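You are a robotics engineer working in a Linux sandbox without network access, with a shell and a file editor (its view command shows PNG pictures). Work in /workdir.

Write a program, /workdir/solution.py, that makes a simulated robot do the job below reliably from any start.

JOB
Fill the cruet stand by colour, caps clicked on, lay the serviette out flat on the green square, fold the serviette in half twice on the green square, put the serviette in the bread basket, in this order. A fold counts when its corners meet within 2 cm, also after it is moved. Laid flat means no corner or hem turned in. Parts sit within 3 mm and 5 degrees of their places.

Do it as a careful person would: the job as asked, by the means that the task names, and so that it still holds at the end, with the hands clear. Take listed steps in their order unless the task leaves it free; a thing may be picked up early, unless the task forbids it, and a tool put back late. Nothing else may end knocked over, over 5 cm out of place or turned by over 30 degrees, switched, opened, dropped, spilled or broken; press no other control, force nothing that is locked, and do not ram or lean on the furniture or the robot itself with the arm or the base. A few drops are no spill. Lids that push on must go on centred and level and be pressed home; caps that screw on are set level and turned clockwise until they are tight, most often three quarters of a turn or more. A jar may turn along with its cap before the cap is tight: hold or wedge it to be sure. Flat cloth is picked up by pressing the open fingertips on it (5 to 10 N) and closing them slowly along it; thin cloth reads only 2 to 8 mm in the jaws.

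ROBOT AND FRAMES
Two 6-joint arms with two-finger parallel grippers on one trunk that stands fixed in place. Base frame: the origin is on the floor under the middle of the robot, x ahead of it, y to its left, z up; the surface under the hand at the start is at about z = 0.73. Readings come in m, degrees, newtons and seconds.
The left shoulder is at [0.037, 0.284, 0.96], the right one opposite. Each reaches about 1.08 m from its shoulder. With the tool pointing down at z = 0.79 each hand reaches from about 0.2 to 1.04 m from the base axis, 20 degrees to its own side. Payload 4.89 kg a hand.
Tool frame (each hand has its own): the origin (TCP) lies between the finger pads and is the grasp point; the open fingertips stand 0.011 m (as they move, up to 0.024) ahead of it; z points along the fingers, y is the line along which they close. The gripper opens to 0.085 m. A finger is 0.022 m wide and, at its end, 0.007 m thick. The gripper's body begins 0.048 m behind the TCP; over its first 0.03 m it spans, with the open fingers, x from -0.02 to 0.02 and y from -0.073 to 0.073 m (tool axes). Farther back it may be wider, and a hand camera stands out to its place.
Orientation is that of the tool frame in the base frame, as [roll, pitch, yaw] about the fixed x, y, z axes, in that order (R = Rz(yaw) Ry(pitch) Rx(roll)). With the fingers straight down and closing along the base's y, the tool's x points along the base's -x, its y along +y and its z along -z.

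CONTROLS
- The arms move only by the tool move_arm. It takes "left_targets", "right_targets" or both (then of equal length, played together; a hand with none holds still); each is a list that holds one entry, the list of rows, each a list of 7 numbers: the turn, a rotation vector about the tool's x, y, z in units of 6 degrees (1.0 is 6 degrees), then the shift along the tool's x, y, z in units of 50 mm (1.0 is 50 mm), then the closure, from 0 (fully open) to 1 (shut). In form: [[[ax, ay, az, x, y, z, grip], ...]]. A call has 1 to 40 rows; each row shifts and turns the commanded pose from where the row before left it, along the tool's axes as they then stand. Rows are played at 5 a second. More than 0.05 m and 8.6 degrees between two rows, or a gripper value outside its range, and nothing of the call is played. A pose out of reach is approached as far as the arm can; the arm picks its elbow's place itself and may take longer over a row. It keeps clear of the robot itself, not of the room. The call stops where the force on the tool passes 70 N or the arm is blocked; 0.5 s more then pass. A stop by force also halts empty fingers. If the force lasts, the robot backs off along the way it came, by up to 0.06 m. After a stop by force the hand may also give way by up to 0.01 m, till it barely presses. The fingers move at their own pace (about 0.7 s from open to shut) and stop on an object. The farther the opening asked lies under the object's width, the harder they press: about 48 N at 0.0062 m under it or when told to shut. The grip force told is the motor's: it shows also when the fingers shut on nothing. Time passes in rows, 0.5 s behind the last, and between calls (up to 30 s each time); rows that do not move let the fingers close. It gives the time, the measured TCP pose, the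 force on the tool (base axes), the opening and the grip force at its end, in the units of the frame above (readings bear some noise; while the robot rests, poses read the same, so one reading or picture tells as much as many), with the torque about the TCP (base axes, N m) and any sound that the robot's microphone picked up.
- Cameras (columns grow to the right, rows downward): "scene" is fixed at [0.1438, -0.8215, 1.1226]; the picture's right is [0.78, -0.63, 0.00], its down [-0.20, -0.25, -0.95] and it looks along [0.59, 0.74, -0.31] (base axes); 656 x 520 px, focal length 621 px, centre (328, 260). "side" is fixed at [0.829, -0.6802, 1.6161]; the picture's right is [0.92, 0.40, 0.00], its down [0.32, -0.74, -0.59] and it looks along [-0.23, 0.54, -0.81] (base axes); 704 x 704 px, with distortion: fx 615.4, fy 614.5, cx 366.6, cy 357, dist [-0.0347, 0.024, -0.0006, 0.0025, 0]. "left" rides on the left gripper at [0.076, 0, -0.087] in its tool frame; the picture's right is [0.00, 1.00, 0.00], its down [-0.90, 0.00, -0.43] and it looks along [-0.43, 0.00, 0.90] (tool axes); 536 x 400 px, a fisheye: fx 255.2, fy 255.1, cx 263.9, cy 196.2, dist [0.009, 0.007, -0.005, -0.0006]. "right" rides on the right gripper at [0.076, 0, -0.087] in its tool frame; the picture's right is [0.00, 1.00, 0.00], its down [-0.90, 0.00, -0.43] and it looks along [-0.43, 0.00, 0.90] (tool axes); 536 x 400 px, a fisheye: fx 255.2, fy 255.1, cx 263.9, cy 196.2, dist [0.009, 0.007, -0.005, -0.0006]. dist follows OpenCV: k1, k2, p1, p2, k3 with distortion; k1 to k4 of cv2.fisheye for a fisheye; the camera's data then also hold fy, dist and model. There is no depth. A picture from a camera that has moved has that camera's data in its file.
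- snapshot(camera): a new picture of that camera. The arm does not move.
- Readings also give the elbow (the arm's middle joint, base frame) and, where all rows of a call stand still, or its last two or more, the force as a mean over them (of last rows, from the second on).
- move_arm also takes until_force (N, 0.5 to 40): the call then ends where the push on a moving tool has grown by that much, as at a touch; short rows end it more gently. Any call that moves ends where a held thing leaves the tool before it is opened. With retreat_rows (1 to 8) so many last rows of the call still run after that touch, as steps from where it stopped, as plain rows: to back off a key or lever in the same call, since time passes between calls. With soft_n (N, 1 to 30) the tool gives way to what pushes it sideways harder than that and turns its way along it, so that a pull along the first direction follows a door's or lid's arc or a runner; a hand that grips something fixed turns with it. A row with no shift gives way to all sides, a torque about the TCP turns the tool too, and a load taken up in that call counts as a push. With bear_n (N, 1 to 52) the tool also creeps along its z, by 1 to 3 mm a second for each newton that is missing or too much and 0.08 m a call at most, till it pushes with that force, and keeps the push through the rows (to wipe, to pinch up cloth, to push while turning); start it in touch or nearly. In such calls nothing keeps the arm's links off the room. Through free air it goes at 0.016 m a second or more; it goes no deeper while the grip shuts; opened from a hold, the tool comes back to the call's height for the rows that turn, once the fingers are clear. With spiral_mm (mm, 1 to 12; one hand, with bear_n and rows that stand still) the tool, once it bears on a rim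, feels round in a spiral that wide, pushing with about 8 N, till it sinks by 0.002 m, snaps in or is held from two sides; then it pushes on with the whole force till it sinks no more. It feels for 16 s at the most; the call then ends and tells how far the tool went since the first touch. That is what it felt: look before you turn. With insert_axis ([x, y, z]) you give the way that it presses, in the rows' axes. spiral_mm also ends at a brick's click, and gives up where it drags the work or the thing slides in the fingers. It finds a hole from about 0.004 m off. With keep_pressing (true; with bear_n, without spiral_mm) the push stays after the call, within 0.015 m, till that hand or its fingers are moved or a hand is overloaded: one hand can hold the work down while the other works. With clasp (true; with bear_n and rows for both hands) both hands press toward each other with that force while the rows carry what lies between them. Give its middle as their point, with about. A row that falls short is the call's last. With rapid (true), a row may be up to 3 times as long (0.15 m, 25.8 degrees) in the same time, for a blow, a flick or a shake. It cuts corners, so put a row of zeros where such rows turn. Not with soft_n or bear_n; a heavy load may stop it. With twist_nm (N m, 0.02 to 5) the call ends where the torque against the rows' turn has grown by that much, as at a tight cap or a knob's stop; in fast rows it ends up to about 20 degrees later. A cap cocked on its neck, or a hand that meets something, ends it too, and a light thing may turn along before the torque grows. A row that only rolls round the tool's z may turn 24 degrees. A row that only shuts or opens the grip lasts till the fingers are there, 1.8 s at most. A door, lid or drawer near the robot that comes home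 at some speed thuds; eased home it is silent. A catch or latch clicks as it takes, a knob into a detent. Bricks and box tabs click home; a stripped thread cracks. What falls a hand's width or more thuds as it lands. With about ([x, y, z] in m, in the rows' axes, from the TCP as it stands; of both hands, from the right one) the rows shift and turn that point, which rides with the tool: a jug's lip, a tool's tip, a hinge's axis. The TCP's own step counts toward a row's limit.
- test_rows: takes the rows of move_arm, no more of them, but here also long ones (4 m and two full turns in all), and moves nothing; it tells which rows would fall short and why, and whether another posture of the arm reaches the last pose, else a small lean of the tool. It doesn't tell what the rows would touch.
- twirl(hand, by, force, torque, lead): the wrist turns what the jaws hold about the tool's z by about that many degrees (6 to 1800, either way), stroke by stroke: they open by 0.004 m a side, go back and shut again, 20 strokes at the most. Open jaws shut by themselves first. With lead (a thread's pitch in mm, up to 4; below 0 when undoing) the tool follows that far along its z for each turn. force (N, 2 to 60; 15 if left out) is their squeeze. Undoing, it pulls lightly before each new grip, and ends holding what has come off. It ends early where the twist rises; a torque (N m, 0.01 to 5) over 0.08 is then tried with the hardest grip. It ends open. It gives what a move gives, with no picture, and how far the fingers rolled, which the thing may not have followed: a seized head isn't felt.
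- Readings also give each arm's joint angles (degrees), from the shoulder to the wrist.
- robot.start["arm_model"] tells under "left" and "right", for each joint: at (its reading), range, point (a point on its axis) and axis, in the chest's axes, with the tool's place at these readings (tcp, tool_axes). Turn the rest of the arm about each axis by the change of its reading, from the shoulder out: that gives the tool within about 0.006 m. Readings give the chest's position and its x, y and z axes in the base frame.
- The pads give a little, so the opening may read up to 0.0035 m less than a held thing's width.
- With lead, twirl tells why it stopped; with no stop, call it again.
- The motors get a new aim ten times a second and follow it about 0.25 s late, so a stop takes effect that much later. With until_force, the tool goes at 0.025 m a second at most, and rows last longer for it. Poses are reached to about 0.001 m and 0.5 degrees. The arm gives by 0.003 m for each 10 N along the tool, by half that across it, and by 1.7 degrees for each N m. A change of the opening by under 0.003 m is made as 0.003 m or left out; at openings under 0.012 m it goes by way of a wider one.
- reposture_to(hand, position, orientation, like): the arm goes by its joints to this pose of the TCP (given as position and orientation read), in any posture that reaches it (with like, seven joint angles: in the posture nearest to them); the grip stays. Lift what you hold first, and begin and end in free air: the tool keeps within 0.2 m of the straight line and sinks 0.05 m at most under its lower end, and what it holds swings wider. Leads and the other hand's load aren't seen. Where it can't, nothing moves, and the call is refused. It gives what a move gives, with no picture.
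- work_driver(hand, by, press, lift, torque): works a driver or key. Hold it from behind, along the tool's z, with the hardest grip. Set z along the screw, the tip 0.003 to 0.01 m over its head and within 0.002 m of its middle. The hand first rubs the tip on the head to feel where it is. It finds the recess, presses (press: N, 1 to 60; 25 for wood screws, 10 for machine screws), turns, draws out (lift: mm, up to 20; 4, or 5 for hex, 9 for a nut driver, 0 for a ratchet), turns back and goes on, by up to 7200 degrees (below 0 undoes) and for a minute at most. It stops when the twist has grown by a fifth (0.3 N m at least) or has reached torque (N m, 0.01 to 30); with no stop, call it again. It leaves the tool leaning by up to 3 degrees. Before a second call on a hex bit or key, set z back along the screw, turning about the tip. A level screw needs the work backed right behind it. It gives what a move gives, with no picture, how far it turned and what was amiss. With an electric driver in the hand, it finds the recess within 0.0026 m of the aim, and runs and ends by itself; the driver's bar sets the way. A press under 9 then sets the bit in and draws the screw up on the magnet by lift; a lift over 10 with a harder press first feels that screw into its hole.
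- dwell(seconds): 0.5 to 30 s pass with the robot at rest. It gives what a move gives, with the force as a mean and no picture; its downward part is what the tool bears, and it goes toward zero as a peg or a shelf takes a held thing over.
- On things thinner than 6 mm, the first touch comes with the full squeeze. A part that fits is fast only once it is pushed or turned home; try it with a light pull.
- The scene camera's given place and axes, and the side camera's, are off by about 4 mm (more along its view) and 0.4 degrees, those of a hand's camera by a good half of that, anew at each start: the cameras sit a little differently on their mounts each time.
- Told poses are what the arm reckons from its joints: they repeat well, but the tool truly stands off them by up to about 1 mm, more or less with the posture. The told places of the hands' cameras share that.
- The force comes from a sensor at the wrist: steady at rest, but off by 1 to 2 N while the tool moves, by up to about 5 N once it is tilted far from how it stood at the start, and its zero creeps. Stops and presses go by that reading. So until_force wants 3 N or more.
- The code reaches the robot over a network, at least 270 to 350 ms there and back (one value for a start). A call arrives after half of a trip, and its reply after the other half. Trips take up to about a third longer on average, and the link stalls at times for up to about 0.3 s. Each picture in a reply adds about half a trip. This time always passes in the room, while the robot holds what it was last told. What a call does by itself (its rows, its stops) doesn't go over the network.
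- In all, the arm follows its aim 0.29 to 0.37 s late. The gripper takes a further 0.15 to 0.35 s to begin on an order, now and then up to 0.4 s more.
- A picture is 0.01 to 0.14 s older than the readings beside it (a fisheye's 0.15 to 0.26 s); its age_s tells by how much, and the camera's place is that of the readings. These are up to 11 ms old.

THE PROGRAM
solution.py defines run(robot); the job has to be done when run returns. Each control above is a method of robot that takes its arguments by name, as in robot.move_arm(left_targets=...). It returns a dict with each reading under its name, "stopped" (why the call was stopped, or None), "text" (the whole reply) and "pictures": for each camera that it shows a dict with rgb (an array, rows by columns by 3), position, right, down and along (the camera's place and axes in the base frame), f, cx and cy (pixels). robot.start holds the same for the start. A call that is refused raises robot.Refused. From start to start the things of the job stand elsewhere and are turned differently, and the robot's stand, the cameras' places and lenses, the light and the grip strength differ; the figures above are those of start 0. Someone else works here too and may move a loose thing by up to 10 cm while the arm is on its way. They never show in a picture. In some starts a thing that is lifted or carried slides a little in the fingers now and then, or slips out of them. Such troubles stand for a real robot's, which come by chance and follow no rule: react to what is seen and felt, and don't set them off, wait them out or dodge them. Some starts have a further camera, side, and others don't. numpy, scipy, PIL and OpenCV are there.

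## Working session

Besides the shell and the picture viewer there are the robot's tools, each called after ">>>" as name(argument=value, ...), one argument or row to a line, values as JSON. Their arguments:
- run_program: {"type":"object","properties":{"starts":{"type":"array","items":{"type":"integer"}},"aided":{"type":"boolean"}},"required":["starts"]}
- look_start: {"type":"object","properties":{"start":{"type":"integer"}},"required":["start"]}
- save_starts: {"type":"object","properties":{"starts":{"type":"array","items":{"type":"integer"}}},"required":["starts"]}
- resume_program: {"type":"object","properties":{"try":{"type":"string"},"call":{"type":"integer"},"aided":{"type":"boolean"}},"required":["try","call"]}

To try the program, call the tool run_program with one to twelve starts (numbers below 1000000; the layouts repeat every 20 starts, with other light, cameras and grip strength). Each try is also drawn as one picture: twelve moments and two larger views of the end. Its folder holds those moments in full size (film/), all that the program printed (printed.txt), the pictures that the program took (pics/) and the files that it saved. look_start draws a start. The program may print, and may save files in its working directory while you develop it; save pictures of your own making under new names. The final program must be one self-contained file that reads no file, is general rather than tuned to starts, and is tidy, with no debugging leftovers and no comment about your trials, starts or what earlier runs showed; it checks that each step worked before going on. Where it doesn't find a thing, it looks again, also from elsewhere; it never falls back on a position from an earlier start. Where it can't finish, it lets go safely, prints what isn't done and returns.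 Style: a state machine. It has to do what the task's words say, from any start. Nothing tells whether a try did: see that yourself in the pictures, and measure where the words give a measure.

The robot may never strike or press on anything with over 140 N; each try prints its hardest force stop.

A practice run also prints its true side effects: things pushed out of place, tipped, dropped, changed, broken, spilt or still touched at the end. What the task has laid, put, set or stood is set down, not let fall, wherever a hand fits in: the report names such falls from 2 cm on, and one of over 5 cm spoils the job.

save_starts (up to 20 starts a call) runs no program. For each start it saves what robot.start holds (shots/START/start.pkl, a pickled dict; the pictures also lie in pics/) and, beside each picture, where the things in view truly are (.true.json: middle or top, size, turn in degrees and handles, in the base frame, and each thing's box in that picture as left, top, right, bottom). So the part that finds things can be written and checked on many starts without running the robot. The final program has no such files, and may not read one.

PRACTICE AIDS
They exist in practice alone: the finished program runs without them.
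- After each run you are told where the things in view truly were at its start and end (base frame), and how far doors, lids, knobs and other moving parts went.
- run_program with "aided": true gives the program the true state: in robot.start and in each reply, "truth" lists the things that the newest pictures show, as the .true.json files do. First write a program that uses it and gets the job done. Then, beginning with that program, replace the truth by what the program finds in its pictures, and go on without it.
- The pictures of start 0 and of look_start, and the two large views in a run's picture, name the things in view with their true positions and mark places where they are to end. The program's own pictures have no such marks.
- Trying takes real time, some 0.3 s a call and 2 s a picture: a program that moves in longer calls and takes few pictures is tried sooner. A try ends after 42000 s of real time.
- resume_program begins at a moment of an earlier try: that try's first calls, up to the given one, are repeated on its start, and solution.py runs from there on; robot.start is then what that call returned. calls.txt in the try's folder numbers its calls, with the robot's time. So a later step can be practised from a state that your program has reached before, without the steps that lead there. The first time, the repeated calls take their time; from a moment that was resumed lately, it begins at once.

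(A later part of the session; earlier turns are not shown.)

```bash
cd /workdir; sed -n 400,668p dev/p7_cloth.py
```

```text
    def plan_lift(self, hems):
        """The best way for both hands to take the ends of a hem and lay the cloth down again, or None."""
        arms, bench, plans = self.arms, self.bench, []
        inset = CORNER_GRIP + 0.006 * (self.steps.count("slip") % 3)
        for a, b in hems:
            for corners, beyond in (({"left": a, "right": b}, 1), ({"left": b, "right": a}, -1)):
                turn = wrap(bearing(corners["left"].tip - corners["right"].tip) - 90)
                if -105 < turn < 75 and all(bench.on_table(c.tip + inset * c.inward, 0.03) for c in (a, b)):
                    merit = min(a.match, b.match) + 0.15 * beyond - abs(turn) / 500 - 20 * max(a.height, b.height)
                    plans.append((merit + 0.15 * self.stale * self.chance.random(), corners, beyond, turn))
        for _, corners, beyond, turn in sorted(plans, key=lambda plan: -plan[0]):
            crowd = np.clip((0.26 - gap(corners["left"].tip, corners["right"].tip)) * 170, 0, 24)
            grips, drifts, yaws = {}, {}, {}
            for hand, corner in corners.items():
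                spot, yaw = corner.tip + inset * corner.inward, -SIGN[hand] * (90 - 45 * beyond)
                start = yaw + turn + wrap(bearing(corner.inward) - yaw - turn)
                azimuth = bearing(spot - arms.base[hand][:2])
                flip = 0 if abs(start - azimuth) < 145 else -180 * np.sign(start - azimuth)
                grips[hand] = self.fingers.pose(hand, spot, 0, start + flip, crowd * corner.inward, PINCH, True)
                drifts[hand] = -SIGN[hand] * beyond * across(corner.inward) * PINCH / 2
                yaws[hand] = yaw + flip
            for aside in (0, -0.07, -0.14, -0.21):
                lay = Lay(self.fingers, bench.green, bench.green.point(0.02 * beyond, aside), beyond, yaws)
                lift, down = lay.lift(grips), lay.down(SIDE - 0.04)
                legs = {h: arms.over(h, grips[h])[1:] + lift[h] + down[h] for h in HANDS}
                if all(arms.reaches(h, pose) for h in HANDS for pose in legs[h]) and arms.can_go(legs):
                    return grips, drifts, lay
        return None

    def lift_and_lay(self, grips, drifts, lay):
        """Lifts the cloth by two corners, draws their hem taut and lays it down with the rest trailing out behind."""
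        self.steps.append("lift")
        arms, fingers = self.arms, self.fingers
        if not fingers.approach(grips):
            return
        for hand in HANDS:
            fingers.pinch(hand, grips[hand], drift=drifts[hand])
        fingers.carry(lay.lift({h: arms.aim[h] for h in HANDS}), 0.035)
        arms.move(lay.top(SIDE - 0.02), 0.005, until_force=3)
        if not all(map(fingers.holds, HANDS)):
            raise Slipped
        fingers.carry(lay.down(gap(arms.measured("left").tip, arms.measured("right").tip) - 0.005), 0.03)
        fingers.unpinch({h: 0.025 * unit(SIGN[h] * lay.green.axes[1] - lay.trail) for h in HANDS})
        self.bench.where = lay.centre

    def set_down(self):
        """After a slip, lays down whatever the hands still hold and takes them clear."""
        self.steps.append("slip")
        arms, fingers = self.arms, self.fingers
        shut = [h for h in HANDS if arms.aim[h].opening < 0.001]
        low = [h for h in shut if arms.measured(h).tip[2] < TABLE + 0.02 and np.linalg.norm(arms.aim[h].lean) < 45]
        keepers = [h for h in shut if h not in low and fingers.holds(h)][:1]
        if low:
            fingers.unpinch({h: (0, 0) for h in low})
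        for hand in HANDS:
            if hand not in keepers:
                arms.move({hand: arms.aim[hand].spread(PINCH).raised(0.03)})
                if keepers:
                    arms.park(hand)
        for hand in keepers:
            try:
                self.sweep(hand, float(np.clip(arms.aim[hand].yaw, -90, 90)))
            except Slipped:
                arms.move({hand: arms.aim[hand].spread(PINCH)})


# ---------------------------------------------------------------- folding the serviette

OVERHANG = 0.023            # so far the cloth stands out over the table's edge to be taken by its faces
CLEARANCE = 0.016           # from the table's edge to the middle of a fingertip that passes it
BITE = 0.021                # how far in from the cloth's side the fingertips take it
FOLD_OPENING, CARRY_OPENING = 0.06, 0.075
SLANTS = ((12, 12, 15), (12, 20, 15), (12, 12, 7), (6, 20, 15))     # left and right hand at the edge, right hand at the end


class Turnover:
    """The way of a hand that takes a near corner at the table's edge and turns it over onto the far one."""

    def __init__(self, bench, hand, near, far, layers, slants):
        side, green = SIGN[hand], bench.green
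        beyond, high = {1: (-0.004, 0.06), 2: (0.003, 0.072)}[layers]
        start = np.array([bench.edge - CLEARANCE, near[1] - side * BITE])
        end = far + (start - near) * [-1, 1] + [beyond, -side * 0.003]
        first, last = (slants[0], 15) if hand == "left" else slants[1:]

        def scoop(share):
            turned = np.clip((share - 0.05) / 0.85, 0, 1)
            way = green.turn - side * (90 - first + turned * (first + last))
            return Scoop(green.point(*(start + share * (end - start))), way, side * 180 * turned, 52 - 2 * turned)

        run, self.low = end[0] - start[0], 0.012
        self.first, self.last = scoop(0), scoop(1)
        self.arc = [self.first.pose(self.low, back=-0.003)] + [scoop(share).pose(height) for share, height in (
            (0.05, 0.028), (high / run, high), (0.5, high), (1 - 0.8 * (high - self.low) / run, high), (1, self.low))]


class Folder:
    """Folds the flat cloth from the table's edge and carries it to the basket; places are in the green square's axes."""

    def __init__(self, bench):
        self.bench, self.arms, self.fingers = bench, bench.arms, bench.fingers
        self.lanes = {}
        self.loose = 0.0        # the bearing from the folded cloth's middle to its loose hems or corners
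        self.size = SIDE / 2    # the side of the cloth when folded twice

    def ends(self, cloth):
        """The near and far corners; those that hang over the edge are reckoned from the far ones."""
        green = self.bench.green
        near, far = ({h: green.local(pair[h]) for h in HANDS} for pair in cloth.ends(green.turn))
        if self.bench.overhangs(cloth):
            near = {h: far[h] + SIDE * unit(near[h] - far[h]) for h in HANDS}
        return near, far

    def plan_fold(self, near, far, layers):
        for slants in SLANTS:
            turns = {h: Turnover(self.bench, h, near[h], far[h], layers, slants) for h in HANDS}
            if self.fingers.can_follow({h: turn.first.entry(FOLD_OPENING) + turn.arc for h, turn in turns.items()}):
                return turns
        return None

    def lane(self, layers):
        """Where across the green square both arms can best fold a cloth of so many layers."""
        if layers not in self.lanes:
            green, half = self.bench.green, SIDE / 2 / layers
            room = green.size[1] / 2 - half - 0.008
            lanes = np.linspace(-room, room, 7 * layers)
            ideal = lambda lane: [{h: np.array([self.bench.edge - OVERHANG + run, lane + SIGN[h] * half]) for h in HANDS}
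                                  for run in (0, SIDE)]
            good = [lane for lane in lanes if self.plan_fold(*ideal(lane), layers)]
            if not good:
                raise Stuck("the arms can't reach round the table's edge")
            self.lanes[layers] = np.mean(good)
        return self.lanes[layers]

    def slide_end(self, pair, outward, along, aside, inset):
        """Presses the cloth just inside a pair of corners and draws that end out to a place."""
        green, line = self.bench.green, pair["left"] - pair["right"]
        half = np.linalg.norm(line) / 2 - 0.02
        crowd = np.clip((0.2 - 2 * half) * 200, 0, 20)
        tracks = {}
        for h in HANDS:
            start = pair[h] + outward * inset * across(unit(line)) - SIGN[h] * 0.02 * unit(line)
            spots = [green.point(*start), green.point(along - outward * inset, aside + SIGN[h] * half)]
            tracks[h] = self.fingers.track(h, spots, green.turn, -SIGN[h] * crowd * green.axes[1])
        self.fingers.slide(tracks)
        self.bench.where = green.point(along - outward * SIDE / 2, aside)

    def to_edge(self, cloth, layers):
        self.slide_end(self.ends(cloth)[0], -1, self.bench.edge - OVERHANG, self.lane(layers), 0.04)

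    def draw_back(self, cloth):
        far = self.ends(cloth)[1]
        self.slide_end(far, 1, SIDE / 2 - 0.01, (far["left"][1] + far["right"][1]) / 2, 0.025)

    def hangs_well(self, cloth, layers):
        """Whether the cloth lies square to the table's edge and stands out over it as it should."""
        near, far = self.ends(cloth)
        return (cloth.roughness() < 0.014 and all(abs(gap(*pair.values()) - SIDE / layers) < 0.014 for pair in (near, far))
                and all(abs(self.bench.edge - near[h][0] - OVERHANG) < 0.009 and abs(near[h][1] - far[h][1]) < 0.02 for h in HANDS))

    def fold(self, cloth, layers):
        """Takes both near corners by their faces and lays them on the far ones."""
        arms, fingers = self.arms, self.fingers
        near, far = self.ends(cloth)
        turns = self.plan_fold(near, far, layers)
        if not turns:
            raise Slipped
        firsts, arcs = {h: turn.first for h, turn in turns.items()}, {h: turn.arc for h, turn in turns.items()}
        fingers.scoop(firsts, FOLD_OPENING)
        try:
            fingers.carry({h: arc[:2] for h, arc in arcs.items()}, 0.015)
            fingers.carry({h: arc[2:] for h, arc in arcs.items()}, 0.022)
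        except Slipped:
            gone = int(np.argmin([np.linalg.norm(pose.p - arms.aim["left"].p) for pose in arcs["left"]]))
            if gone < len(arcs["left"]) - 1:
                arms.move({h: arcs[h][:max(gone, 1)][::-1] + [firsts[h].pose(0.001)] for h in HANDS}, 0.022)
                fingers.unscoop(firsts, FOLD_OPENING)
                raise
        arms.move({h: arc[-1] for h, arc in arcs.items()}, 0.01)
        fingers.release({h: turn.last for h, turn in turns.items()}, turns["left"].low, 0.0)
        self.loose = 0.0 if layers == 1 else self.loose / 2
        self.bench.where = self.bench.green.point(*(far["left"] + far["right"]) / 2 - [SIDE / 4, 0])

    def askew(self, cloth):
        """The turn that would bring the halved cloth's loose hems to the right or, if they are near it, to the left."""
        box = cloth.box()
        self.loose = wrap(self.loose + wrap(box.turn + 90 * np.argmin(box.size) - self.bench.green.turn - self.loose, 180))
        turn = wrap(-90 - self.loose)
        return turn if abs(turn) < 120 else wrap(turn, 180)

    def turn_half(self, cloth):
        """Turns the halved cloth end on to the robot, with a fingertip near each of the two corners that lead."""
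        green, turn = self.bench.green, 0.85 * self.askew(cloth)
        box = cloth.box().facing(green.turn + self.loose)
        arm = (box.size / 2 - 0.022) * [-np.sign(turn), 1] @ box.axes
        arm = arm * np.sign(arm @ heading(green.turn + 90 - turn / 2))
        shares = np.linspace(0, 1, 8)
        offsets = np.array([(np.linalg.norm(arm) + 0.0015 * share) * heading(bearing(arm) + share * turn) for share in shares])
        for aside in self.lane(2) - np.arange(0, 0.16, 0.05):
            goal = green.point(-0.04, aside)
            middles = box.centre + np.outer(shares, goal - box.centre)
            tracks = {h: self.fingers.track(h, middles + SIGN[h] * offsets, -30 - 15 * SIGN[h] + (shares - 1) * turn) for h in HANDS}
            if self.fingers.can_follow(tracks):
                self.fingers.slide(tracks)
                self.loose, self.bench.where = self.loose + turn, goal
                return
        raise Stuck("the arms can't turn the folded serviette")

    def quarter(self, cloth):
        """The square of the cloth that is folded twice, described so that its loose corners are near right."""
        green, box = self.bench.green, cloth.box()
        if self.bench.overhangs(cloth):
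            box = box.facing(green.turn)
            box = Square(box.point((box.size[0] - self.size) / 2, 0), box.turn, (self.size, box.size[1]))
        box = box.facing(green.turn + self.loose + 135)
        self.loose = box.turn - green.turn - 135
        if not self.bench.overhangs(cloth):
            self.size = box.size[0]
        return box

    def keeps_shape(self, cloth):
        """Whether the cloth that was folded twice is still a square of its size."""
        return cloth.roughness() < 0.02 and np.abs(self.quarter(cloth).size - 0.152).max() < 0.018

    def corner_scoop(self, aside):
        green = self.bench.green
        return Scoop(green.point(self.bench.edge - CLEARANCE, aside + BITE), green.turn + 75, -180)

    def corners_to_edge(self, cloth):
        """Turns and slides the folded cloth under the open fingers, so that its loose corners stand out over the edge."""
        green, box = self.bench.green, self.quarter(cloth)
        turn = 1.08 * np.clip(wrap(green.turn - box.turn), -95, 95)
        asides = green.local(box.centre)[1] + np.array([0, -0.03, 0.03, -0.06, 0.06, -0.1, 0.1])
        aside = next((a for a in asides if all(self.fingers.can_follow({"right": self.corner_scoop(a - SIDE / 4 + off).entry(CARRY_OPENING)})
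                                               for off in (-0.015, 0.015))), asides[0])
        goal = green.point(self.bench.edge - OVERHANG + self.size / 2, aside)
        pose = lambda xy, yaw: self.fingers.pose("left", xy, 0, green.turn + yaw, opening=FULL_OPEN, level=True)
        self.fingers.slide({"left": [pose(box.centre, -turn / 2), pose((box.centre + goal) / 2, turn / 2), pose(goal, turn / 2)]})
        self.loose, self.bench.where = self.loose + turn, goal

    def loose_corner(self, cloth):
        """The loose corners' place if they stand out over the edge as they should, else None."""
        green, box = self.bench.green, self.quarter(cloth)
        corner = green.local(box.point(*-box.size / 2))
        return corner if abs(wrap(box.turn - green.turn)) < 10 and abs(self.bench.edge - corner[0] - OVERHANG - 0.002) < 0.009 else None

    def into_basket(self, corner):
        """Takes all four corners at once and draws the cloth over the basket's rim, so that it lands flat."""
        bench, arms, fingers, green = self.bench, self.arms, self.fingers, self.bench.green
        grip = self.corner_scoop(corner[1])
        arms.park("left")
        fingers.scoop({"right": grip}, CARRY_OPENING)
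        lifted = lambda by, height: Scoop(grip.spot + by @ green.axes, green.turn + 70, -180, 48).pose(height)
        lookout = fingers.pose("right", bench.basket.point(0.06, 0.28), 0.25, green.turn - 15)
        fingers.carry({"right": [grip.pose(0.03), lifted((0.04, 0.03), 0.15), lifted((0.08, 0), 0.24), lookout]}, 0.03)
        seen = basket_in(bench.eyes.take("right"), bench.basket.centre)
        if seen and gap(seen.centre, bench.basket.centre) > 0.015:
            bench.basket = seen
        basket, bench.where = bench.basket, bench.basket.centre
        scoops = [(Scoop(basket.point(along, aside), basket.turn + way, -180, 48), height) for along, aside, way, height in (
            (0.087, 0.179, 70, 0.23), (0.062, 0.135, 70, 0.17), (0.017, 0.057, 85, 0.11), (-0.02, -0.008, 97, 0.063),
            (-0.041, -0.043, 100, 0.039))]
        poses = [scoop.pose(height) for scoop, height in scoops]
        fingers.carry({"right": poses[:1]}, 0.03)
        if arms.move({"right": poses[1:]}, 0.013) and np.linalg.norm(arms.aim["right"].p - poses[-1].p) > 0.02:
            raise Slipped
        fingers.release({"right": scoops[-1][0]}, scoops[-1][1], 0.012)
```

```bash
cd /workdir; cat dev/p8_job.py dev/p4_green.py; cat dev/lab7.py dev/e20.py dev/mk.sh dev/spy.py
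```

```text
# ---------------------------------------------------------------- the job

MOST_TRIES = 8
MOST_CLOTH_LOOKS = 75
CLOTH_STAGES = ((1, "laid flat on the green square"), (2, "folded once"), (4, "folded twice"), (np.inf, "in the basket"))


class Job:
    """The state machine: each state does one thing and returns the next state, or None at the end."""

    def __init__(self, robot):
        self.arms = Arms(robot)
        self.eyes = Eyes(self.arms)
        self.bench = Bench(self.arms, self.eyes)
        self.cruets, self.spreader, self.folder = Cruets(self.bench), Spreader(self.bench), Folder(self.bench)
        self.part = self.cloth = None
        self.looks = 0
        self.layers = 0         # 1 once the cloth lay flat on the green square, then 2 and 4

    def survey(self):
        self.bench.find_green()
        self.bench.feel_edge()
        return self.find_stand

    def find_stand(self):
        self.bench.find_basket()
        self.cruets.find_stand()
        return self.take_stock

    def take_stock(self):
        self.cruets.take_stock()
        return self.pick_part

    def pick_part(self):
        cruets = self.cruets
        if not cruets.missing():
            return self.check_stand
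        self.part = cruets.missing()[0]
        if len(cruets.tried[self.part]) >= MOST_TRIES:
            raise Stuck(f"the {self.part} won't go into its place")
        if self.part not in cruets.loose:
            return self.raise_part
        return self.place_part if cruets.pick(self.part) else self.take_stock

    def raise_part(self):
        lying = self.cruets.find_lying(self.part)
        if lying is None:
            raise Stuck(f"the {self.part} is not to be seen on the table")
        return self.turn_upright(1) if self.cruets.pick_lying(self.part, *lying) else self.take_stock

    def turn_over(self):
        return self.turn_upright(2)

    def turn_upright(self, quarters):
        try:
            self.cruets.turn_upright(self.part, quarters)
        except Slipped:
            self.cruets.let_go(self.part)
            return self.take_stock
        return self.pick_part

    def place_part(self):
        try:
            if not self.cruets.place(self.part):
                return self.turn_over
        except Slipped:
            return self.put_back
        return self.press_cap if self.part.name == "cap" else self.pick_part

    def press_cap(self):
        if -0.004 < self.cruets.press_home(self.part) < 0.001:
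            return self.pick_part
        self.cruets.take_off(self.part)
        return self.put_back

    def put_back(self):
        self.cruets.put_back(self.part)
        return self.find_stand

    def check_stand(self):
        return self.pick_part if self.cruets.astray() else self.check_cloth

    def look_at_cloth(self):
        self.looks += 1
        if self.looks > MOST_CLOTH_LOOKS:
            raise Stuck("the serviette didn't come right")
        self.cloth = self.bench.look(CLOSE_HEIGHT if self.layers == 4 else LOOK_HEIGHT)
        return self.cloth

    def check_cloth(self):
        """Looks at the cloth and picks the step that it is ready for."""
        bench, folder, cloth = self.bench, self.folder, self.look_at_cloth()
        if self.layers == 2 and cloth.folded(4):
            self.layers = 4
            bench.find_basket()
        if self.layers == 4 and folder.keeps_shape(cloth):
            if bench.in_basket(cloth):
                return None
            if bench.hand_for(cloth.centre) == "left":
                return self.corners_to_edge if folder.loose_corner(cloth) is None else self.put_in_basket
        if self.layers in (1, 2) and cloth.folded(2):
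            self.layers = 2
            return self.turn_half if abs(folder.askew(cloth)) > 25 else self.bring_to_edge
        if cloth.flat(0.008 + 0.0005 * min(self.spreader.steps.count("square up"), 8)) and bench.on_green(cloth):
            self.layers = 1
            return self.bring_to_edge
        if self.layers:
            self.layers = 0
            self.spreader.start_afresh()
        return self.spread

    def spread(self):
        self.spreader.step(self.cloth)
        return self.check_cloth

    def turn_half(self):
        self.folder.turn_half(self.cloth)
        return self.check_cloth

    def bring_to_edge(self):
        self.folder.to_edge(self.cloth, self.layers)
        return self.fold if self.folder.hangs_well(self.look_at_cloth(), self.layers) else self.draw_back

    def draw_back(self):
        if self.bench.overhangs(self.cloth):
            self.folder.draw_back(self.cloth)
        return self.check_cloth

    def fold(self):
        try:
            self.folder.fold(self.cloth, self.layers)
        except Slipped:
            self.look_at_cloth()
            return self.draw_back
        return self.check_cloth

    def corners_to_edge(self):
        self.folder.corners_to_edge(self.cloth)
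        return self.check_cloth

    def put_in_basket(self):
        try:
            self.folder.into_basket(self.folder.loose_corner(self.cloth))
        except Slipped:
            self.spreader.set_down()
        return self.check_cloth

    def give_up(self, reason):
        """Sets down what the hands hold and tells what is left to do."""
        left = [f"the {part} is not in its place" for part in self.cruets.missing()]
        left += [f"the serviette is not {stage}" for layers, stage in CLOTH_STAGES if self.layers < layers]
        print(f"Stopped, as {reason}. Not done: {'; '.join(left)}.")
        if self.cruets.missing() and self.part in self.cruets.loose and self.cruets.holds(self.part):
            self.cruets.put_back(self.part)
        elif not self.cruets.missing() and any(map(self.bench.fingers.holds, HANDS)):
            self.spreader.set_down()


def run(robot):
    job = Job(robot)
    state = job.survey
    try:
        while state:
            state = state()
        print("Done: the stand is filled and the folded serviette lies in the basket.")
    except (Stuck, robot.Refused) as reason:
        job.give_up(reason)
    for hand in HANDS:
        job.arms.park(hand)

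# ---------------------------------------------------------------- finding the green square and the basket

BASKET = 0.2                # the side of the basket's rim
RIM = TABLE + 0.04


class Square:
    """A level rectangle: its middle, its turn and its sides along and across that turn."""

    def __init__(self, centre, turn, size):
        self.centre, self.turn, self.size = np.array(centre, float), float(turn), np.array(size, float)
        self.axes = np.array([heading(turn), heading(turn + 90)])

    @classmethod
    def around(cls, points):
        centre, size, turn = cv2.minAreaRect(np.float32(points * 1000))
        size = size if abs(wrap(turn, 180)) < 45 else size[::-1]
        return cls(np.array(centre) / 1000, wrap(turn, 90), np.array(size) / 1000)

    def facing(self, turn):
        """The same rectangle, described from the one of its four turns that is nearest to this."""
        quarters = round((turn - self.turn) / 90)
        return Square(self.centre, self.turn + 90 * quarters, np.roll(self.size, quarters))

    def point(self, along, aside):
        return self.centre + np.array([along, aside]) @ self.axes

    def local(self, points):
        return (points - self.centre) @ self.axes.T

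    def outside(self, points):
        """How far points lie outside the rectangle; below zero inside it."""
        return (np.abs(self.local(points)) - self.size / 2).max(-1)


def green_patch(plan):
    like = (plan.green > 0.34) & (plan.green < 0.75) & (plan.blue > -0.08) & (plan.blue < 0.36)
    mask = plan.tidy(like, 0.006, 0.02)
    return plan.best_patch(mask, mask)


def green_edges(view, square):
    """The pixels at which the square's green gives way to wood."""
    plan = Plan(view, square.centre, 0.3, TABLE)
    steps, found = np.arange(-0.014, 0.0141, 0.0005), []
    for quarter in range(4):
        out = heading(square.turn + 90 * quarter)
        for aside in np.linspace(-0.43, 0.43, 24) * square.size.mean():
            line = square.centre + aside * across(out) + (square.size[quarter % 2] / 2 + steps)[:, None] * out
            tone = plan.sample(plan.green, line)
            inner, outer = tone[:8].mean(), tone[-8:].mean()
            if plan.sample(plan.seen, line).min() > 0.5 and inner > 0.34 and abs(outer) < 0.07:
                red = plan.sample(plan.rgb[..., 0], line)
                share = np.clip((red - red[-8:].mean()) / (red[:8].mean() - red[-8:].mean()), -0.2, 1.2)
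                rough = int(np.clip(np.sum(tone > (inner + outer) / 2), 10, len(steps) - 10))
                found.append(line[0] + out * 0.0005 * (rough - 10.5 + share[rough - 10:rough + 10].sum()))
    return view.showing(np.reshape(found, (-1, 2)))


def wood_before(view, square):
    """How far the table reaches on from the square's middle towards the robot."""
    plan = Plan(view, square.centre, 0.4, TABLE, 0.002)
    runs = square.size[0] / 2 + np.arange(0.012, 0.2, 0.001)
    lines = np.array([[square.point(-run, aside) for run in runs] for aside in np.linspace(-0.1, 0.1, 21)])
    tone = np.stack([plan.sample(layer, lines) for layer in (plan.green, plan.blue, 0.5 * plan.light)], -1)
    unlike = np.median(np.linalg.norm(tone - tone[:, :6].mean(1, keepdims=True), axis=-1), 0)
    return runs[np.argmax(unlike > 0.18)]


def basket_in(view, around):
    """The square patch of wicker, a little yellower than the table, that is the basket; or None."""
    plan = Plan(view, around, 0.4, RIM, 0.004)
    blue, green = (cv2.GaussianBlur(tone, (0, 0), 1.2) for tone in (plan.blue, plan.green))
    wicker = np.float32(ramp(green - blue, 0.03, 0.08) * (green - blue < 0.24) * (np.abs(green) < 0.1) * plan.seen)
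    offsets = plan.cell * (np.moveaxis(np.indices((81, 81)), 0, -1) - 40)
    best, found = 0.6, None
    for turn in np.arange(-45, 45, 1.5):
        outside = Square((0, 0), turn, (BASKET, BASKET)).outside(offsets)
        inner, border = np.float32(outside < -0.004), np.float32((outside > 0) & (outside < 0.02))
        score = cv2.filter2D(wicker, -1, inner / inner.sum() - border / border.sum(), borderType=cv2.BORDER_CONSTANT)
        if score.max() > best:
            best, found = score.max(), Square(plan.xy.reshape(-1, 2)[score.argmax()], turn, (BASKET, BASKET))
    return found

def DEBUG(*a): log('  D',*a)
def draw(cloth,tag,truth=None):
    draw.k=getattr(draw,'k',0)+1; pl=cloth.plan
    im=np.clip(pl.rgb,0,255).astype(np.uint8)[:,:,::-1].copy(); px=lambda q:tuple(map(int,((np.asarray(q)[:2]-pl.origin)/pl.cell)[::-1].round()))
    if truth:
        for i,q in enumerate(truth['own_corners']): cv2.circle(im,px(q),3,(255,0,0),-1); cv2.putText(im,str(i),px(np.array(q[:2])+0.004),0,0.6,(255,0,0),2)
    for w in getattr(cloth,'wedges',[]):
        ok=any(w is c for c in cloth.corners)
        if ok: cv2.circle(im,px(w.tip),9,(0,0,0),2)
        elif w.match>0.55: cv2.circle(im,px(w.tip),9,(0,0,255),2)
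    c=px(cloth.centre if cloth.found else pl.xy[320,320]); x0,y0=np.clip(np.array(c)-220,0,im.shape[0]-440); im=im[y0:y0+440,x0:x0+440].copy()
    cv2.putText(im,tag+(f" {truth['lies_open']}" if truth else ''),(5,428),0,1.3,(0,0,255),4); cv2.imwrite(f'look_{draw.k:02d}.png',im)
TAG=['heap']; STORY=[]
def traced(cls,**names):
    for name,letter in names.items():
        def wrap_(f,name=name,letter=letter):
            def g(s,*a,**k):
                log('DO',name,'call',s.arms.robot.n); TAG[0]=name[:7]; STORY.append(letter); return f(s,*a,**k)
            return g
        setattr(cls,name,wrap_(getattr(cls,name)))
traced(Spreader,square_up='q',tease='t',lift_and_lay='L',set_down='!',peel='p',shake_out='H')
traced(Folder,to_edge='e',draw_back='b',fold='F',turn_half='u',corners_to_edge='c',into_basket='B')
traced(Cruets,find_stand='S',take_stock='k',pick='.',put_back='<',take_off='^',find_lying='y',turn_upright='T')
def corners(r): return str((np.array(r.truth['serviette']['own_corners'])*1e3).round().astype(int).tolist()).replace(' ','') if 'serviette' in r.truth else ''
_look=Bench.look
def look_(s,*a,**k):
    cl=_look(s,*a,**k); r=s.arms.robot; t=r.truth.get('serviette'); draw(cl,TAG[0],t); b=cl.box(); o=b.outside(cl.outline)
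    log('LOOK',draw.k,TAG[0],'A%.4f'%cl.area,len(cl.corners),len(list(cl.hems())),'open',cl.open,'flat',cl.flat(0.008),'f2',cl.folded(2),'f4',cl.folded(4),'box',b.size.round(3),round(b.turn),round(o.min(),3),round(o.max(),3),'pic',r.n)
    if t:
        C=np.array(t['own_corners']); d=lambda i,j:round(np.linalg.norm(C[i]-C[j])*1e3); log('TRUE',t['lies_open'],t['top_z'],corners(r),'sides',[d(i,i-1) for i in range(4)],'diags',d(0,2),d(1,3))
    return cl
Bench.look=look_
_pinch=Fingers.pinch
def pinch_(s,hand,*a,**k):
    try: _pinch(s,hand,*a,**k)
    finally: log('P',hand,s.arms.width(hand))
Fingers.pinch=pinch_
_take=Eyes.take
def take_(s,hand):
    v=_take(s,hand); r=s.arms.robot; SHOWN.append(dict(n=r.n,hand=hand,state=STATE[0],mount=s.mount[hand].tolist(),truth={k:{a:t[a] for a in('centre','yaw','tilt','foot_top_z','own_corners') if a in t} for k,t in r.truth.items() if 'cruet' in k or 'cap' in k or k in('serviette','bread basket')})); json.dump(SHOWN,open('shown.json','w')); return v
import json,traceback
SHOWN=[]; STATE=['']; Eyes.take=take_
def drive(job,state,until=None,limit=9000):
    r=job.arms.robot
    try:
        while state and state!=until:
            if time.time()-r.t0>limit: return 'TIME'
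            STATE[0]=state.__name__; log('STATE',state.__name__,job.part if 'part' in state.__name__ else '','call',r.n); state=state()
        return 'ok'
    except Exception as e:
        log(traceback.format_exc()); return 'FAIL '+repr(e)
def run(robot):
    r=Spy(robot); job=Job(r); res=drive(job,job.survey,limit=LIMIT)
    if res=='ok':
        for h in HANDS: job.arms.park(h)
    t=r.truth.get('serviette'); C=np.array(t['own_corners'])
    print(res,'layers',job.layers,'spread',round(max(np.linalg.norm(a-b) for a in C for b in C)*1e3),''.join(STORY),round(r.clock),round(time.time()-r.t0))
LIMIT=6600
#!/bin/bash
cd /workdir; cat dev/p0_head.py dev/p1_motion.py dev/p2_vision.py dev/p3_cloth_vision.py dev/p4_green.py dev/p5_parts.py dev/p6_cruets.py dev/p7_cloth.py dev/p8_job.py dev/spy.py "$@" > solution.py
import time
LOG=open('log.txt','w')
def log(*a): print(*a,file=LOG,flush=True)
def say(*a): print(*a,flush=True); log(*a)
class Spy:
    """Development wrapper: logs every call and keeps the newest truth."""
    def __init__(s,robot):
        s.r=robot; s.start=robot.start; s.Refused=robot.Refused; s.n=0; s.truth={}; s.note(robot.start); s.t0=time.time(); s.clock=robot.start['clock']
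    def note(s,rep):
        for t in rep.get('truth') or []: s.truth[t['name']]=t
    def __getattr__(s,name):
        def f(**k):
            rep=getattr(s.r,name)(**k); s.last=rep; s.n+=1; s.note(rep); c=rep.get('clock',s.clock)
            opts={a:b for a,b in k.items() if not a.endswith('_targets')}
            st=(rep.get('stopped') or '').replace('the force on the tool changed by as much as was asked; the commanded pose now lies on the row\'s line, as far along as the tool got','touch')
            log(f"#{s.n} t{time.time()-s.t0:.0f} c{c:.1f} {name if name!='move_arm' else 'mv'} {opts or ''} {st}",
              *[f"{h[0].upper()}{rep[h+'_position']} F{rep[h+'_ft_force']} w{rep[h+'_grip_width']}" for h in('left','right') if h+'_targets' in k and h+'_position' in rep],
              *[l for l in rep['text'].split('\n') if not l.startswith(('clock','left_','right_','left joints','right joints','chest','stopped','taken'))])
            s.clock=c
            return rep
        return f
```

```bash
cd /workdir; cat dev/res.py dev/e26.py dev/mounts.py; cat dev/sub.py /tmp/lib.py /tmp/z.py dev/sh.py
```

```text
def setup(robot):
    r=Spy(robot); job=Job(r); b=job.bench
    rep=r.snapshot(camera='scene')
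    m=next((v for k,v in MOUNTS.items() if gap(k,r.truth['cruet stand']['centre'])<0.002),None)
    if m: job.eyes.mount={h:np.array(m[h]) for h in HANDS}
    else: say('no mount')
    b.green=Square(r.truth['green square']['top'][:2],0,(0.38,0.38)); b.edge=-0.23
    if 'basket' in r.truth: b.basket=Square(r.truth['basket']['top'][:2],0,(0.2,0.2))
    b.where=np.array(r.truth['serviette']['centre'][:2]); job.cruets.home={p:None for p in PARTS}
    return r,job
def state(r,tag,cam='scene'):
    if cam: r.snapshot(camera=cam)
    C=np.array(r.truth['serviette']['own_corners']); d=lambda i,j:round(np.linalg.norm(C[i]-C[j])*1e3)
    say(tag,'#%d'%r.n,corners(r),[d(i,i-1) for i in range(4)],d(0,2),d(1,3))

def ear(r):
    C=np.array(r.truth['serviette']['own_corners'])[:,:2]
    c=min(range(4),key=lambda c:gap(C[c],C[(c+1)%4])+gap(C[c],C[c-1])+gap(C[c],C[c-2]))
    ideal=C[(c+1)%4]+C[c-1]-C[c-2]; out=unit(across(C[(c+1)%4]-C[c-1])); out*=np.sign(out@(ideal-C[c-2]))
    return c,ideal,out,C[c]
def two(job,spots,hold,force,step=0.006,yaw=None):
    F,arms=job.bench.fingers,job.arms; w='left' if (spots[0]-hold)@[0.3,1]>0 else 'right'
    yaw=wrap(bearing(spots[-1]-spots[0])-90,180) if yaw is None else yaw
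    tracks={w:F.track(w,spots,yaw),other(w):F.track(other(w),[hold]*len(spots),0)}
    if F.approach({h:t[0] for h,t in tracks.items()}):
        F.press(tracks,force)
        arms.move({h:[p.raised(arms.aim[h].p[2]-t[0].p[2]) for p in t[1:]] for h,t in tracks.items()},step,bear_n=force)
        arms.rise(tracks,0.04,0.02)
def flip(job,cl,inset=None):
    S,arms,F=job.spreader,job.arms,job.bench.fingers
    grips,drifts,lay=S.plan_lift(cl.hems()); F.approach(grips)
    for h in HANDS: F.pinch(h,grips[h],drift=drifts[h])
    b=-round(lay.trail[0]); lay=Lay(F,lay.green,lay.green.point(0.02*b,lay.centre[1]-lay.green.centre[1]),b,lay.yaws)
    F.carry(lay.lift({h: arms.aim[h] for h in HANDS}), 0.035)
    arms.move(lay.top(SIDE - 0.02), 0.005, until_force=3)
    F.carry(lay.down(gap(arms.measured("left").tip, arms.measured("right").tip) - 0.005), 0.03)
    return lay
def one(job,spots,force,yaw,step=0.004):
    F,arms=job.bench.fingers,job.arms; w='left'
    tracks={w:F.track(w,spots,yaw)}
    if F.approach({h:t[0] for h,t in tracks.items()}):
        F.press(tracks,force)
        arms.move({h:[p.raised(arms.aim[h].p[2]-t[0].p[2]) for p in t[1:]] for h,t in tracks.items()},step,bear_n=force)
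        arms.rise(tracks,0.04,0.02)
def closeup(job,r,xy,yaw,c=None):
    F,arms=job.bench.fingers,job.arms; arms.park('right')
    arms.move({'left':arms.over('left',F.pose('left',xy,0.03,yaw,opening=FULL_OPEN))}); v=job.eyes.take('left')
    closeup.k=getattr(closeup,'k',0)+1
    im=cv2.resize(np.ascontiguousarray(v.picture['rgb'][120:290,170:360,::-1]),None,fx=3,fy=3,interpolation=cv2.INTER_CUBIC)
    cv2.imwrite(f'close_{closeup.k:02d}.png',im)
def geometry(r,c):
    C=np.array(r.truth['serviette']['own_corners'])[:,:2]
    ideal=C[(c+1)%4]+C[c-1]-C[c-2]; out=unit(ideal-C[c-2]); return ideal,out,C[c]
def stump_of(cl,near,out):
    o=cl.outline[np.linalg.norm(cl.outline-near,axis=1)<0.08]; s=o[np.argmax(o@out)]
    return cl.points[((s-cl.points)@out<0.006)&(np.linalg.norm(cl.points-s,axis=1)<0.06)].mean(0)+0.003*out
def strip(job,r,stump,out,behind=0.044,w=0.032,peek=True):
    F,arms,b=job.bench.fingers,job.arms,job.bench; green=b.green; spot=stump-behind*out
    turn=wrap(green.turn+180-bearing(out)); shares=np.linspace(0,1,2+int(abs(turn)/25)); pivot,radius=green.point(0.01,0),0.17
    arc=[pivot+radius*heading(bearing(out)+s*turn) for s in shares[1:]]; first,last=yaws_for(turn)
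    track=F.track('left',[spot]+arc+[green.point(b.edge+0.009,0)],list(first+shares*turn)+[last])
    F.approach({'left':track[0]}); F.press(['left'],6)
    arms.move({'left':[p.raised(arms.aim['left'].p[2]-track[0].p[2]) for p in track[1:]]},0.02,bear_n=6)
    if peek: state(r,'at edge')
    aim=arms.aim['left']; a=green.axes[0]
    arms.move({'left':[replace(aim.spread(w*k/6).shifted(at(-a*w/2*k/6,0)),yaw=aim.yaw+k%2) for k in (1,2,3,4,5,6,6)]})
    if peek: state(r,'opened')
    arms.move({'left':arms.aim['left'].shifted(at(0.07*a,0))},0.005,bear_n=8)
    arms.rise(['left'],0.04,0.02); b.where=green.centre
def strip(job,r,stump,out,behind=0.040,w=0.028,lean=13,over=0.031):
    F,arms,b=job.bench.fingers,job.arms,job.bench; green=b.green; spot=stump-behind*out
    turn=wrap(green.turn+180-bearing(out)); shares=np.linspace(0,1,2+int(abs(turn)/25)); pivot,radius=green.point(0.01,0),0.17
    arc=[pivot+radius*heading(bearing(out)+s*turn) for s in shares[1:]]; first,last=yaws_for(turn)
    def P(xy,s,lean=lean):
        way=heading(bearing(out)+s*turn); return F.pose('left',xy+(w/2+0.004)*way,0,first+s*turn,lean*way,w)
    track=[P(xy,s) for xy,s in zip([spot]+arc+[green.point(b.edge+behind-over,0)],list(shares)+[1])]
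    F.approach({'left':track[0]}); F.press(['left'],6); dz=arms.aim['left'].p[2]-track[0].p[2]
    arms.move({'left':[p.raised(dz) for p in track[1:]]},0.02,bear_n=6)
    state(r,'at edge')
    for run in (0.02,0.06):
        arms.move({'left':P(green.point(b.edge+behind-over+run,0),1).raised(dz)},0.005,bear_n=6); state(r,'back %g'%run)
    arms.move({'left':P(green.point(b.edge+behind-over+run,0),1,0).raised(dz)},0.005,rows=3,bear_n=6)
    arms.rise(['left'],0.04,0.02); b.where=green.centre
def to_edge(job,stump,out,depth):
    F,b=job.bench.fingers,job.bench; green=b.green; spot=stump-(depth+0.018)*out
    turn=wrap(green.turn+180-bearing(out)); shares=np.linspace(0,1,2+int(abs(turn)/25)); pivot,radius=green.point(0.05,-0.05),0.19
    arc=[pivot+radius*heading(bearing(out)+s*turn) for s in shares[1:]]; first,last=yaws_for(turn)
    F.slide({'left':F.track('left',[spot]+arc+[green.point(b.edge+0.009,-0.05)],list(first+shares*turn)+[last])},0.02)
    b.where=green.point(b.edge+0.15,-0.05)
def strip(job,r,cl,depth):
    F,arms,b=job.bench.fingers,job.arms,job.bench; green=b.green
    loc=green.local(cl.points); y=loc[loc[:,0]<b.edge+0.012,1].mean(); far=green.local(cl.core(0.025)); far=far[np.argmax(far[:,0]-np.abs(far[:,1]-y))]
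    over=depth+0.009; run=over+0.025; x=b.edge-over+0.008; say('y',y,'far',far)
    hold=F.track('left',[green.point(*far),green.point(far[0]+run,far[1])],0)
    top=[F.pose('right',green.point(x+d,y),0.0045,0) for d in (0.04,0,run,run-0.008)]
    say(F.can_follow({'left':[hold[0]]*2+hold[1:],'right':top[:3]}))
    F.approach({'left':hold[0],'right':top[0]}); F.press(['left'],7)
    arms.move({'right':top[:2]},0.01); state(r,'ceiling')
    dz=arms.aim['left'].p[2]-hold[0].p[2]
    arms.move({'left':hold[1].raised(dz),'right':top[2]},0.006); state(r,'pulled')
    arms.move({'right':top[3]}); F.press(['right'],8)
    arms.rise(HANDS,0.04,0.02); b.where=b.where+run*green.axes[0]
def run(robot):
    r,job=setup(robot); b,S,arms,F=job.bench,job.spreader,job.arms,job.bench.fingers
    state(r,'start',None); c=1
    cl=b.look(LOOK_HEIGHT); ideal,out,tip=geometry(r,c)
    st=stump_of(cl,tip,out); depth=(ideal-st)@out; say(st,out,depth)
    to_edge(job,st,out,depth); cl=b.look(LOOK_HEIGHT); state(r,'at edge',None)
    strip(job,r,cl,depth)
    cl=b.look(LOOK_HEIGHT); state(r,'stripped',None)
MOUNTS={(0.597, -0.335): {'left': [-0.00637, -0.00128, -0.00022, 0.00191, 0.00144, -0.00295], 'right': [-1e-05, 0.01056, 0.00193, 0.0003, -0.00098, 0.00124]}, (0.642, -0.484): {'left': [-0.00233, -0.00114, 0.00034, 0.00055, -0.00012, 0.00256], 'right': [-0.00073, 0.00492, -0.0037, 0.00204, -0.00138, -0.00255]}, (0.703, -0.416): {'left': [0.00052, 0.0008, -9e-05, 0.00189, -0.00025, -0.00264], 'right': [0.00087, 0.00137, 0.00018, 0.00058, 0.00263, -0.00172]}, (0.644, -0.407): {'left': [-0.00189, 0.00374, 0.00113, 0.00152, 0.00042, 0.00131], 'right': [-0.00052, 0.00025, -0.0006, -3e-05, 0.00085, 0.002]}, (0.7, -0.405): {'left': [-0.00052, -0.00165, -0.00066, -0.00123, 0.00053, 0.00026], 'right':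 [0.00074, 0.00791, 0.00156, -0.00013, -0.00062, -0.00106]}, (0.697, -0.385): {'left': [-0.0023, 0.00075, -0.00034, -0.0004, 0.00134, -0.00207], 'right': [-0.00509, 0.00164, -0.00455, -0.00258, 4e-05, 0.00061]}, (0.654, -0.423): {'left': [-0.00034, 0.00128, 0.00039, 0.00056, -0.00051, 0.00034], 'right': [-0.00071, 0.00696, -0.00324, -0.00052, 0.00059, 0.00011]}, (0.587, -0.369): {'left': [-0.00059, 2e-05, 0.00125, 6e-05, 0.00075, 0.00359], 'right': [-0.00507, -0.00239, -0.00066, -0.00081, -0.00151, 0.00147]}, (0.571, -0.478): {'left': [-0.00468, -0.00254, -0.00165, -0.00032, 0.00187, 0.00102], 'right': [-0.00308, 0.00463, -0.00203, -0.00073, -0.00041, 0.0004]}, (0.593, -0.423): {'left': [0.00038, 0.00026, -9e-05, -0.00087, 0.00121, -0.00101], 'right': [0.00069, 0.00367, -0.00125, -0.00117, 0.00059, -0.00309]}, (0.587, -0.313): {'left': [-0.00454, 0.00225, 0.00013, 0.00327, 0.00277, 0.00041], 'right': [0.00241, 0.00472, -0.00051, -0.00021, 0.00024, -0.00344]}, (0.591, -0.439): {'left': [0.00166, 0.00176, 0.00127, -0.00045, -0.00089, 0.00021], 'right': [-0.00312, 0.00359, 0.00107, 0.00055, 0.00082, 0.00125]}}
def sub(f,*pairs):
    s=open('/workdir/dev/'+f).read()
    for a,b in pairs:
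        if isinstance(a,tuple): i=s.index(a[0]); j=s.index(a[1],i) if a[1] else len(s); s=s[:i]+b+s[j:]
        else: assert a in s,a; s=s.replace(a,b)
    open('/workdir/dev/'+f,'w').write(s)
import sys,time,collections; sys.path.insert(0,'/workdir/dev')
from cd import *
from sh import *
import cam
def DEBUG(*a): pass
exec(''.join(open('/workdir/dev/'+f).read() for f in('p0_head.py','p1_motion.py','p2_vision.py','p3_cloth_vision.py','p4_green.py','p5_parts.py')))
S31=[147,148,150,152,154,155,157,159,140,144,153,156]
parts={str(p):p for p in [*CRUETS.values(),*CAPS.values()]}
def view(e): return View(loadpic(e['file']),np.array(e['mount']))
def tcp(v):
    told=np.array([v.picture[k] for k in("right","down","along")],float).T; C=Rotation.from_matrix(np.array([[0,1,0],[-0.9,0,-0.43],[-0.43,0,0.9]]).T).as_matrix(); R=Rotation.from_matrix(told).as_matrix()@C.T
    return np.array(v.picture['position'])-R@CAMERA_AT
exec(open('/tmp/lib.py').read())
import re
def looks(run,s):
    L=[l for l in open(f'/workdir/runs/{run}_start{s}/log.txt') if l.startswith(('LOOK','TRUE'))]
    return {int(a.split()[1]):(int(a.split()[-1]),np.array(eval(b.split()[3]))/1e3) for a,b in zip(L[::2],L[1::2])}
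if __name__=='__main__':
  ims=[]
  for s,k,c in ((178,6,1),(178,7,1),(178,9,1),(178,11,1),(178,14,1),(169,5,3),(169,7,3),(169,9,3),(176,12,3),(176,15,3),(174,4,0),(174,5,0),(174,6,0),(174,7,0),(172,4,0),(176,3,2),(176,21,3),(174,15,1)):
    n,C=looks('033',s)[k]; e=pic('033',s,n); v=view(e); pl=Plan(v,C[c,:2],0.06,cell=0.0004)
    im=np.clip(pl.rgb,0,255).astype(np.uint8)[:,:,::-1].copy(); cv2.circle(im,(150,150),3,(255,0,0),-1)
    ideal=C[(c+1)%4]+C[c-1]-C[(c+2)%4]
    cv2.putText(im,f'{s}/{k} z{C[c,2]*1e3-730:.0f} d{gap(ideal,C[c])*1e3:.0f}',(4,22),0,0.7,(0,0,255),2); ims.append(im)
  cv2.imwrite('/tmp/a.png',cam.grid(ims,6))
import sys,json,glob; sys.path.insert(0,'/workdir/dev'); sys.path.insert(0,'/workdir')
from cam import *
def shown(run,s):
    d=f'/workdir/runs/{run}_start{s}'; sh=json.load(open(d+'/shown.json')); pics=[f for f in sorted(glob.glob(d+'/pics/*.png')) if not f.split('/')[-1].startswith('000')]
    for e,f in zip(sh,pics): e['file']=f
    return sh
def pic(run,s,n): return [e for e in shown(run,s) if e['n']>=n][0]
```

```bash
cd /workdir; for s in 168 169 170 171 172 173 174 175 176 177 178 179; do echo -n "$s: "; tail -n1 runs/033_start$s/printed.txt; done; cat /tmp/ears.py; cat dev/looks.py; cat dev/fake2.py | head -80
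```

```text
168: ok layers 4 spread 9 Sk....<Sk.....tLqeFueFcB 718 3298
169: TIME layers 0 spread 393 Sk........tttLpLpLL!ttttL!HttttLtLL!LLtL 1130 6627
170: TIME layers 1 spread 417 Sk........tLeFuLLtLLeFueFcBHttLLqqe 1139 6642
171: TIME layers 0 spread 198 Sk.......k..ttLqeFueFcBHttLL!L!L!tL!ttttLHt 1129 6674
172: TIME layers 0 spread 393 Sk.<Sk...<Sk......ttLL!ttLLtL!LtLHtttttttttL!LtttL 1274 6963
173: ok layers 4 spread 18 Sk........tttLqeFueFcB 686 3290
174: TIME layers 0 spread 316 Sk........ttLLLpLLtLLtLLtHttLttL!tt 1108 6604
175: TIME layers 0 spread 280 Sk........<Sk.Tk.<Sk.k.T.tL!LtqeFueFcBHtLLLtL 1305 6700
176: TIME layers 0 spread 290 Sk........tLLLtLLtLqqLqqLtLLtLpHtL 1086 6663
177: ok layers 4 spread 30 Sk........tttLL!L!LL!LeFueFcB 884 4544
178: TIME layers 0 spread 348 Sk........ttttLpLpLLtLLtLHtttttLtttL!ttt 1162 6616
179: ok layers 4 spread 13 Sk.<Sk........ttLeFuLLtLL!LqqeFueFcB 1102 5984
import re,sys,json,glob,numpy as np
for f in sys.argv[1:]:
    print('==',f)
    C=None; op=''; press=[]
    for l in open(f):
        if l.startswith('DO '): op+=l.split()[1][:6]+' '
        m=re.search(r"bear_n",l)
        if m and C is not None:
            for h,p in re.findall(r'([LR])\[([^\]]+)\] F',l):
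                p=np.array(eval(p))[:2]*1e3
                if h not in [a for a,_,_ in press]:
                    d=np.linalg.norm(C[:,:2]-p,axis=1); press.append((h,int(np.argmin(d)),int(d.min())))
        if l.startswith('LOOK'): lk=l.split()[1]; nc=l.split()[4]; pic=l.split()[-1]
        if l.startswith('TRUE'):
            C=np.array(json.loads(re.search(r'\[\[.*\]\]',l).group(0)),float); o=l.split()[1]
            S=l[l.index('sides'):].strip()
            print(lk.rjust(2),pic,op[-14:].ljust(14),' '.join(f'{h}{c}:{d}' for h,c,d in press).ljust(14),o.ljust(4),nc,S,(C[:,2]-731).astype(int).tolist()); op=''; press=[]
import sys; sys.path.insert(0,'/workdir/dev')
from cam import *
run=sys.argv[1]; sc=float(sys.argv[2]); cols=int(sys.argv[3]); ss=sys.argv[4:]; rows=[]
for s in ss:
    ims=[cv2.resize(cv2.imread(f),None,fx=sc,fy=sc,interpolation=cv2.INTER_AREA) for f in sorted(glob.glob(f'runs/{run}_start{s}/look_*.png'))]
    for k,im in enumerate(ims): cv2.putText(im,s if k==0 else str(k+1),(2,16),0,0.6 if k==0 else 0.4,(255,255,0),2 if k==0 else 1)
    if ims: rows.append(grid(ims,cols))
cv2.imwrite('/tmp/a.png',np.vstack(rows))
"""Kinematic stand-in with a flat painted world, for catching coding errors."""
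import sys; sys.path.insert(0,'/workdir/dev'); sys.path.insert(0,'/workdir')
from fake import *
import solution as S
class Fake2(Fake):
    def __init__(s,k):
        super().__init__(k); s.tr=truth(k); s.G=np.array(s.tr['green square']['top'][:2]); s.cloth=(s.G+[0,-0.25],20,(0.296,0.25)); s.pinches=0; [t.update(lies_open=1.0) for t in s.start['truth'] if t['name']=='serviette']
    def move_arm(s,**k):
        r=super().move_arm(**k)
        for h in('left','right'): r[h+'_ft_force']=[0,0,k.get('bear_n',0)]
        if k.get('bear_n')==4 and len(list(k.values())[0][0])>=4 and abs(list(k.values())[0][0][0][3])>0.01: s.cloth=(s.G+[0,-0.01],2,s.cloth[2])
        if k.get('bear_n',0)>=6:
            s.pinches+=1
            s.cloth=[s.cloth,(s.G+[0,-0.1],2,(0.296,0.296)),(s.G+[0,-0.1],8,(0.296,0.296)),(s.G+[0,-0.08],0,(0.29,0.145)),(s.G+[0,-0.08],0,(0.29,0.145)),(s.G+[-0.04,-0.08],0,(0.145,0.145)),(s.G+[-0.04,-0.08],0,(0.145,0.145)),(np.array(s.tr['basket']['top'][:2]),0,(0.145,0.145))][min(s.pinches,7)]
        return r
    def snapshot(s,camera):
        if camera not in s.T: return dict(s.rep,pictures={camera:s.start["pictures"][camera]},text="")
        p=dict(s.start['pictures'][camera]); P,R=s.T[camera]
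        p['position']=(P+R@np.array([0.076,0,-0.087])).tolist(); p['right']=(R@[0,1,0]).tolist(); p['down']=(R@[-0.9,0,-0.43]).tolist(); p['along']=(R@[-0.43,0,0.9]).tolist()
        v=S.View(p); uv=np.moveaxis(np.indices((400,536)),0,-1)[...,::-1].astype(float); xy=v.points(uv,0.73)
        wood=np.array([170,134,97.]); im=np.tile(wood,(400,536,1))
        col=lambda a,b,v:wood*np.exp([v-a,v,v+b])
        im[np.abs(xy-s.G).max(-1)<0.19]=col(0.53,0.15,0)
        c,t,sz=s.cloth; q=(xy-c)@np.array([S.heading(t),S.heading(t+90)]).T+np.array(sz)/2; m=((q>0)&(q<sz)).all(-1)
        im[m]=col(0.1,-0.5,0.3); w=(np.abs((q-0.023+0.0195)%0.039-0.0195)<0.004).any(-1); im[m&w]=col(0.2,0.15,0.4)
        p['rgb']=np.clip(cv2.GaussianBlur(im,(0,0),0.8),0,255).astype(np.uint8)
        return dict(s.rep,pictures={camera:p},text='')
if __name__=='__main__':
    import os; os.makedirs('/tmp/w',exist_ok=True); os.chdir('/tmp/w')
    S.run(Fake2(int(sys.argv[1])))
```

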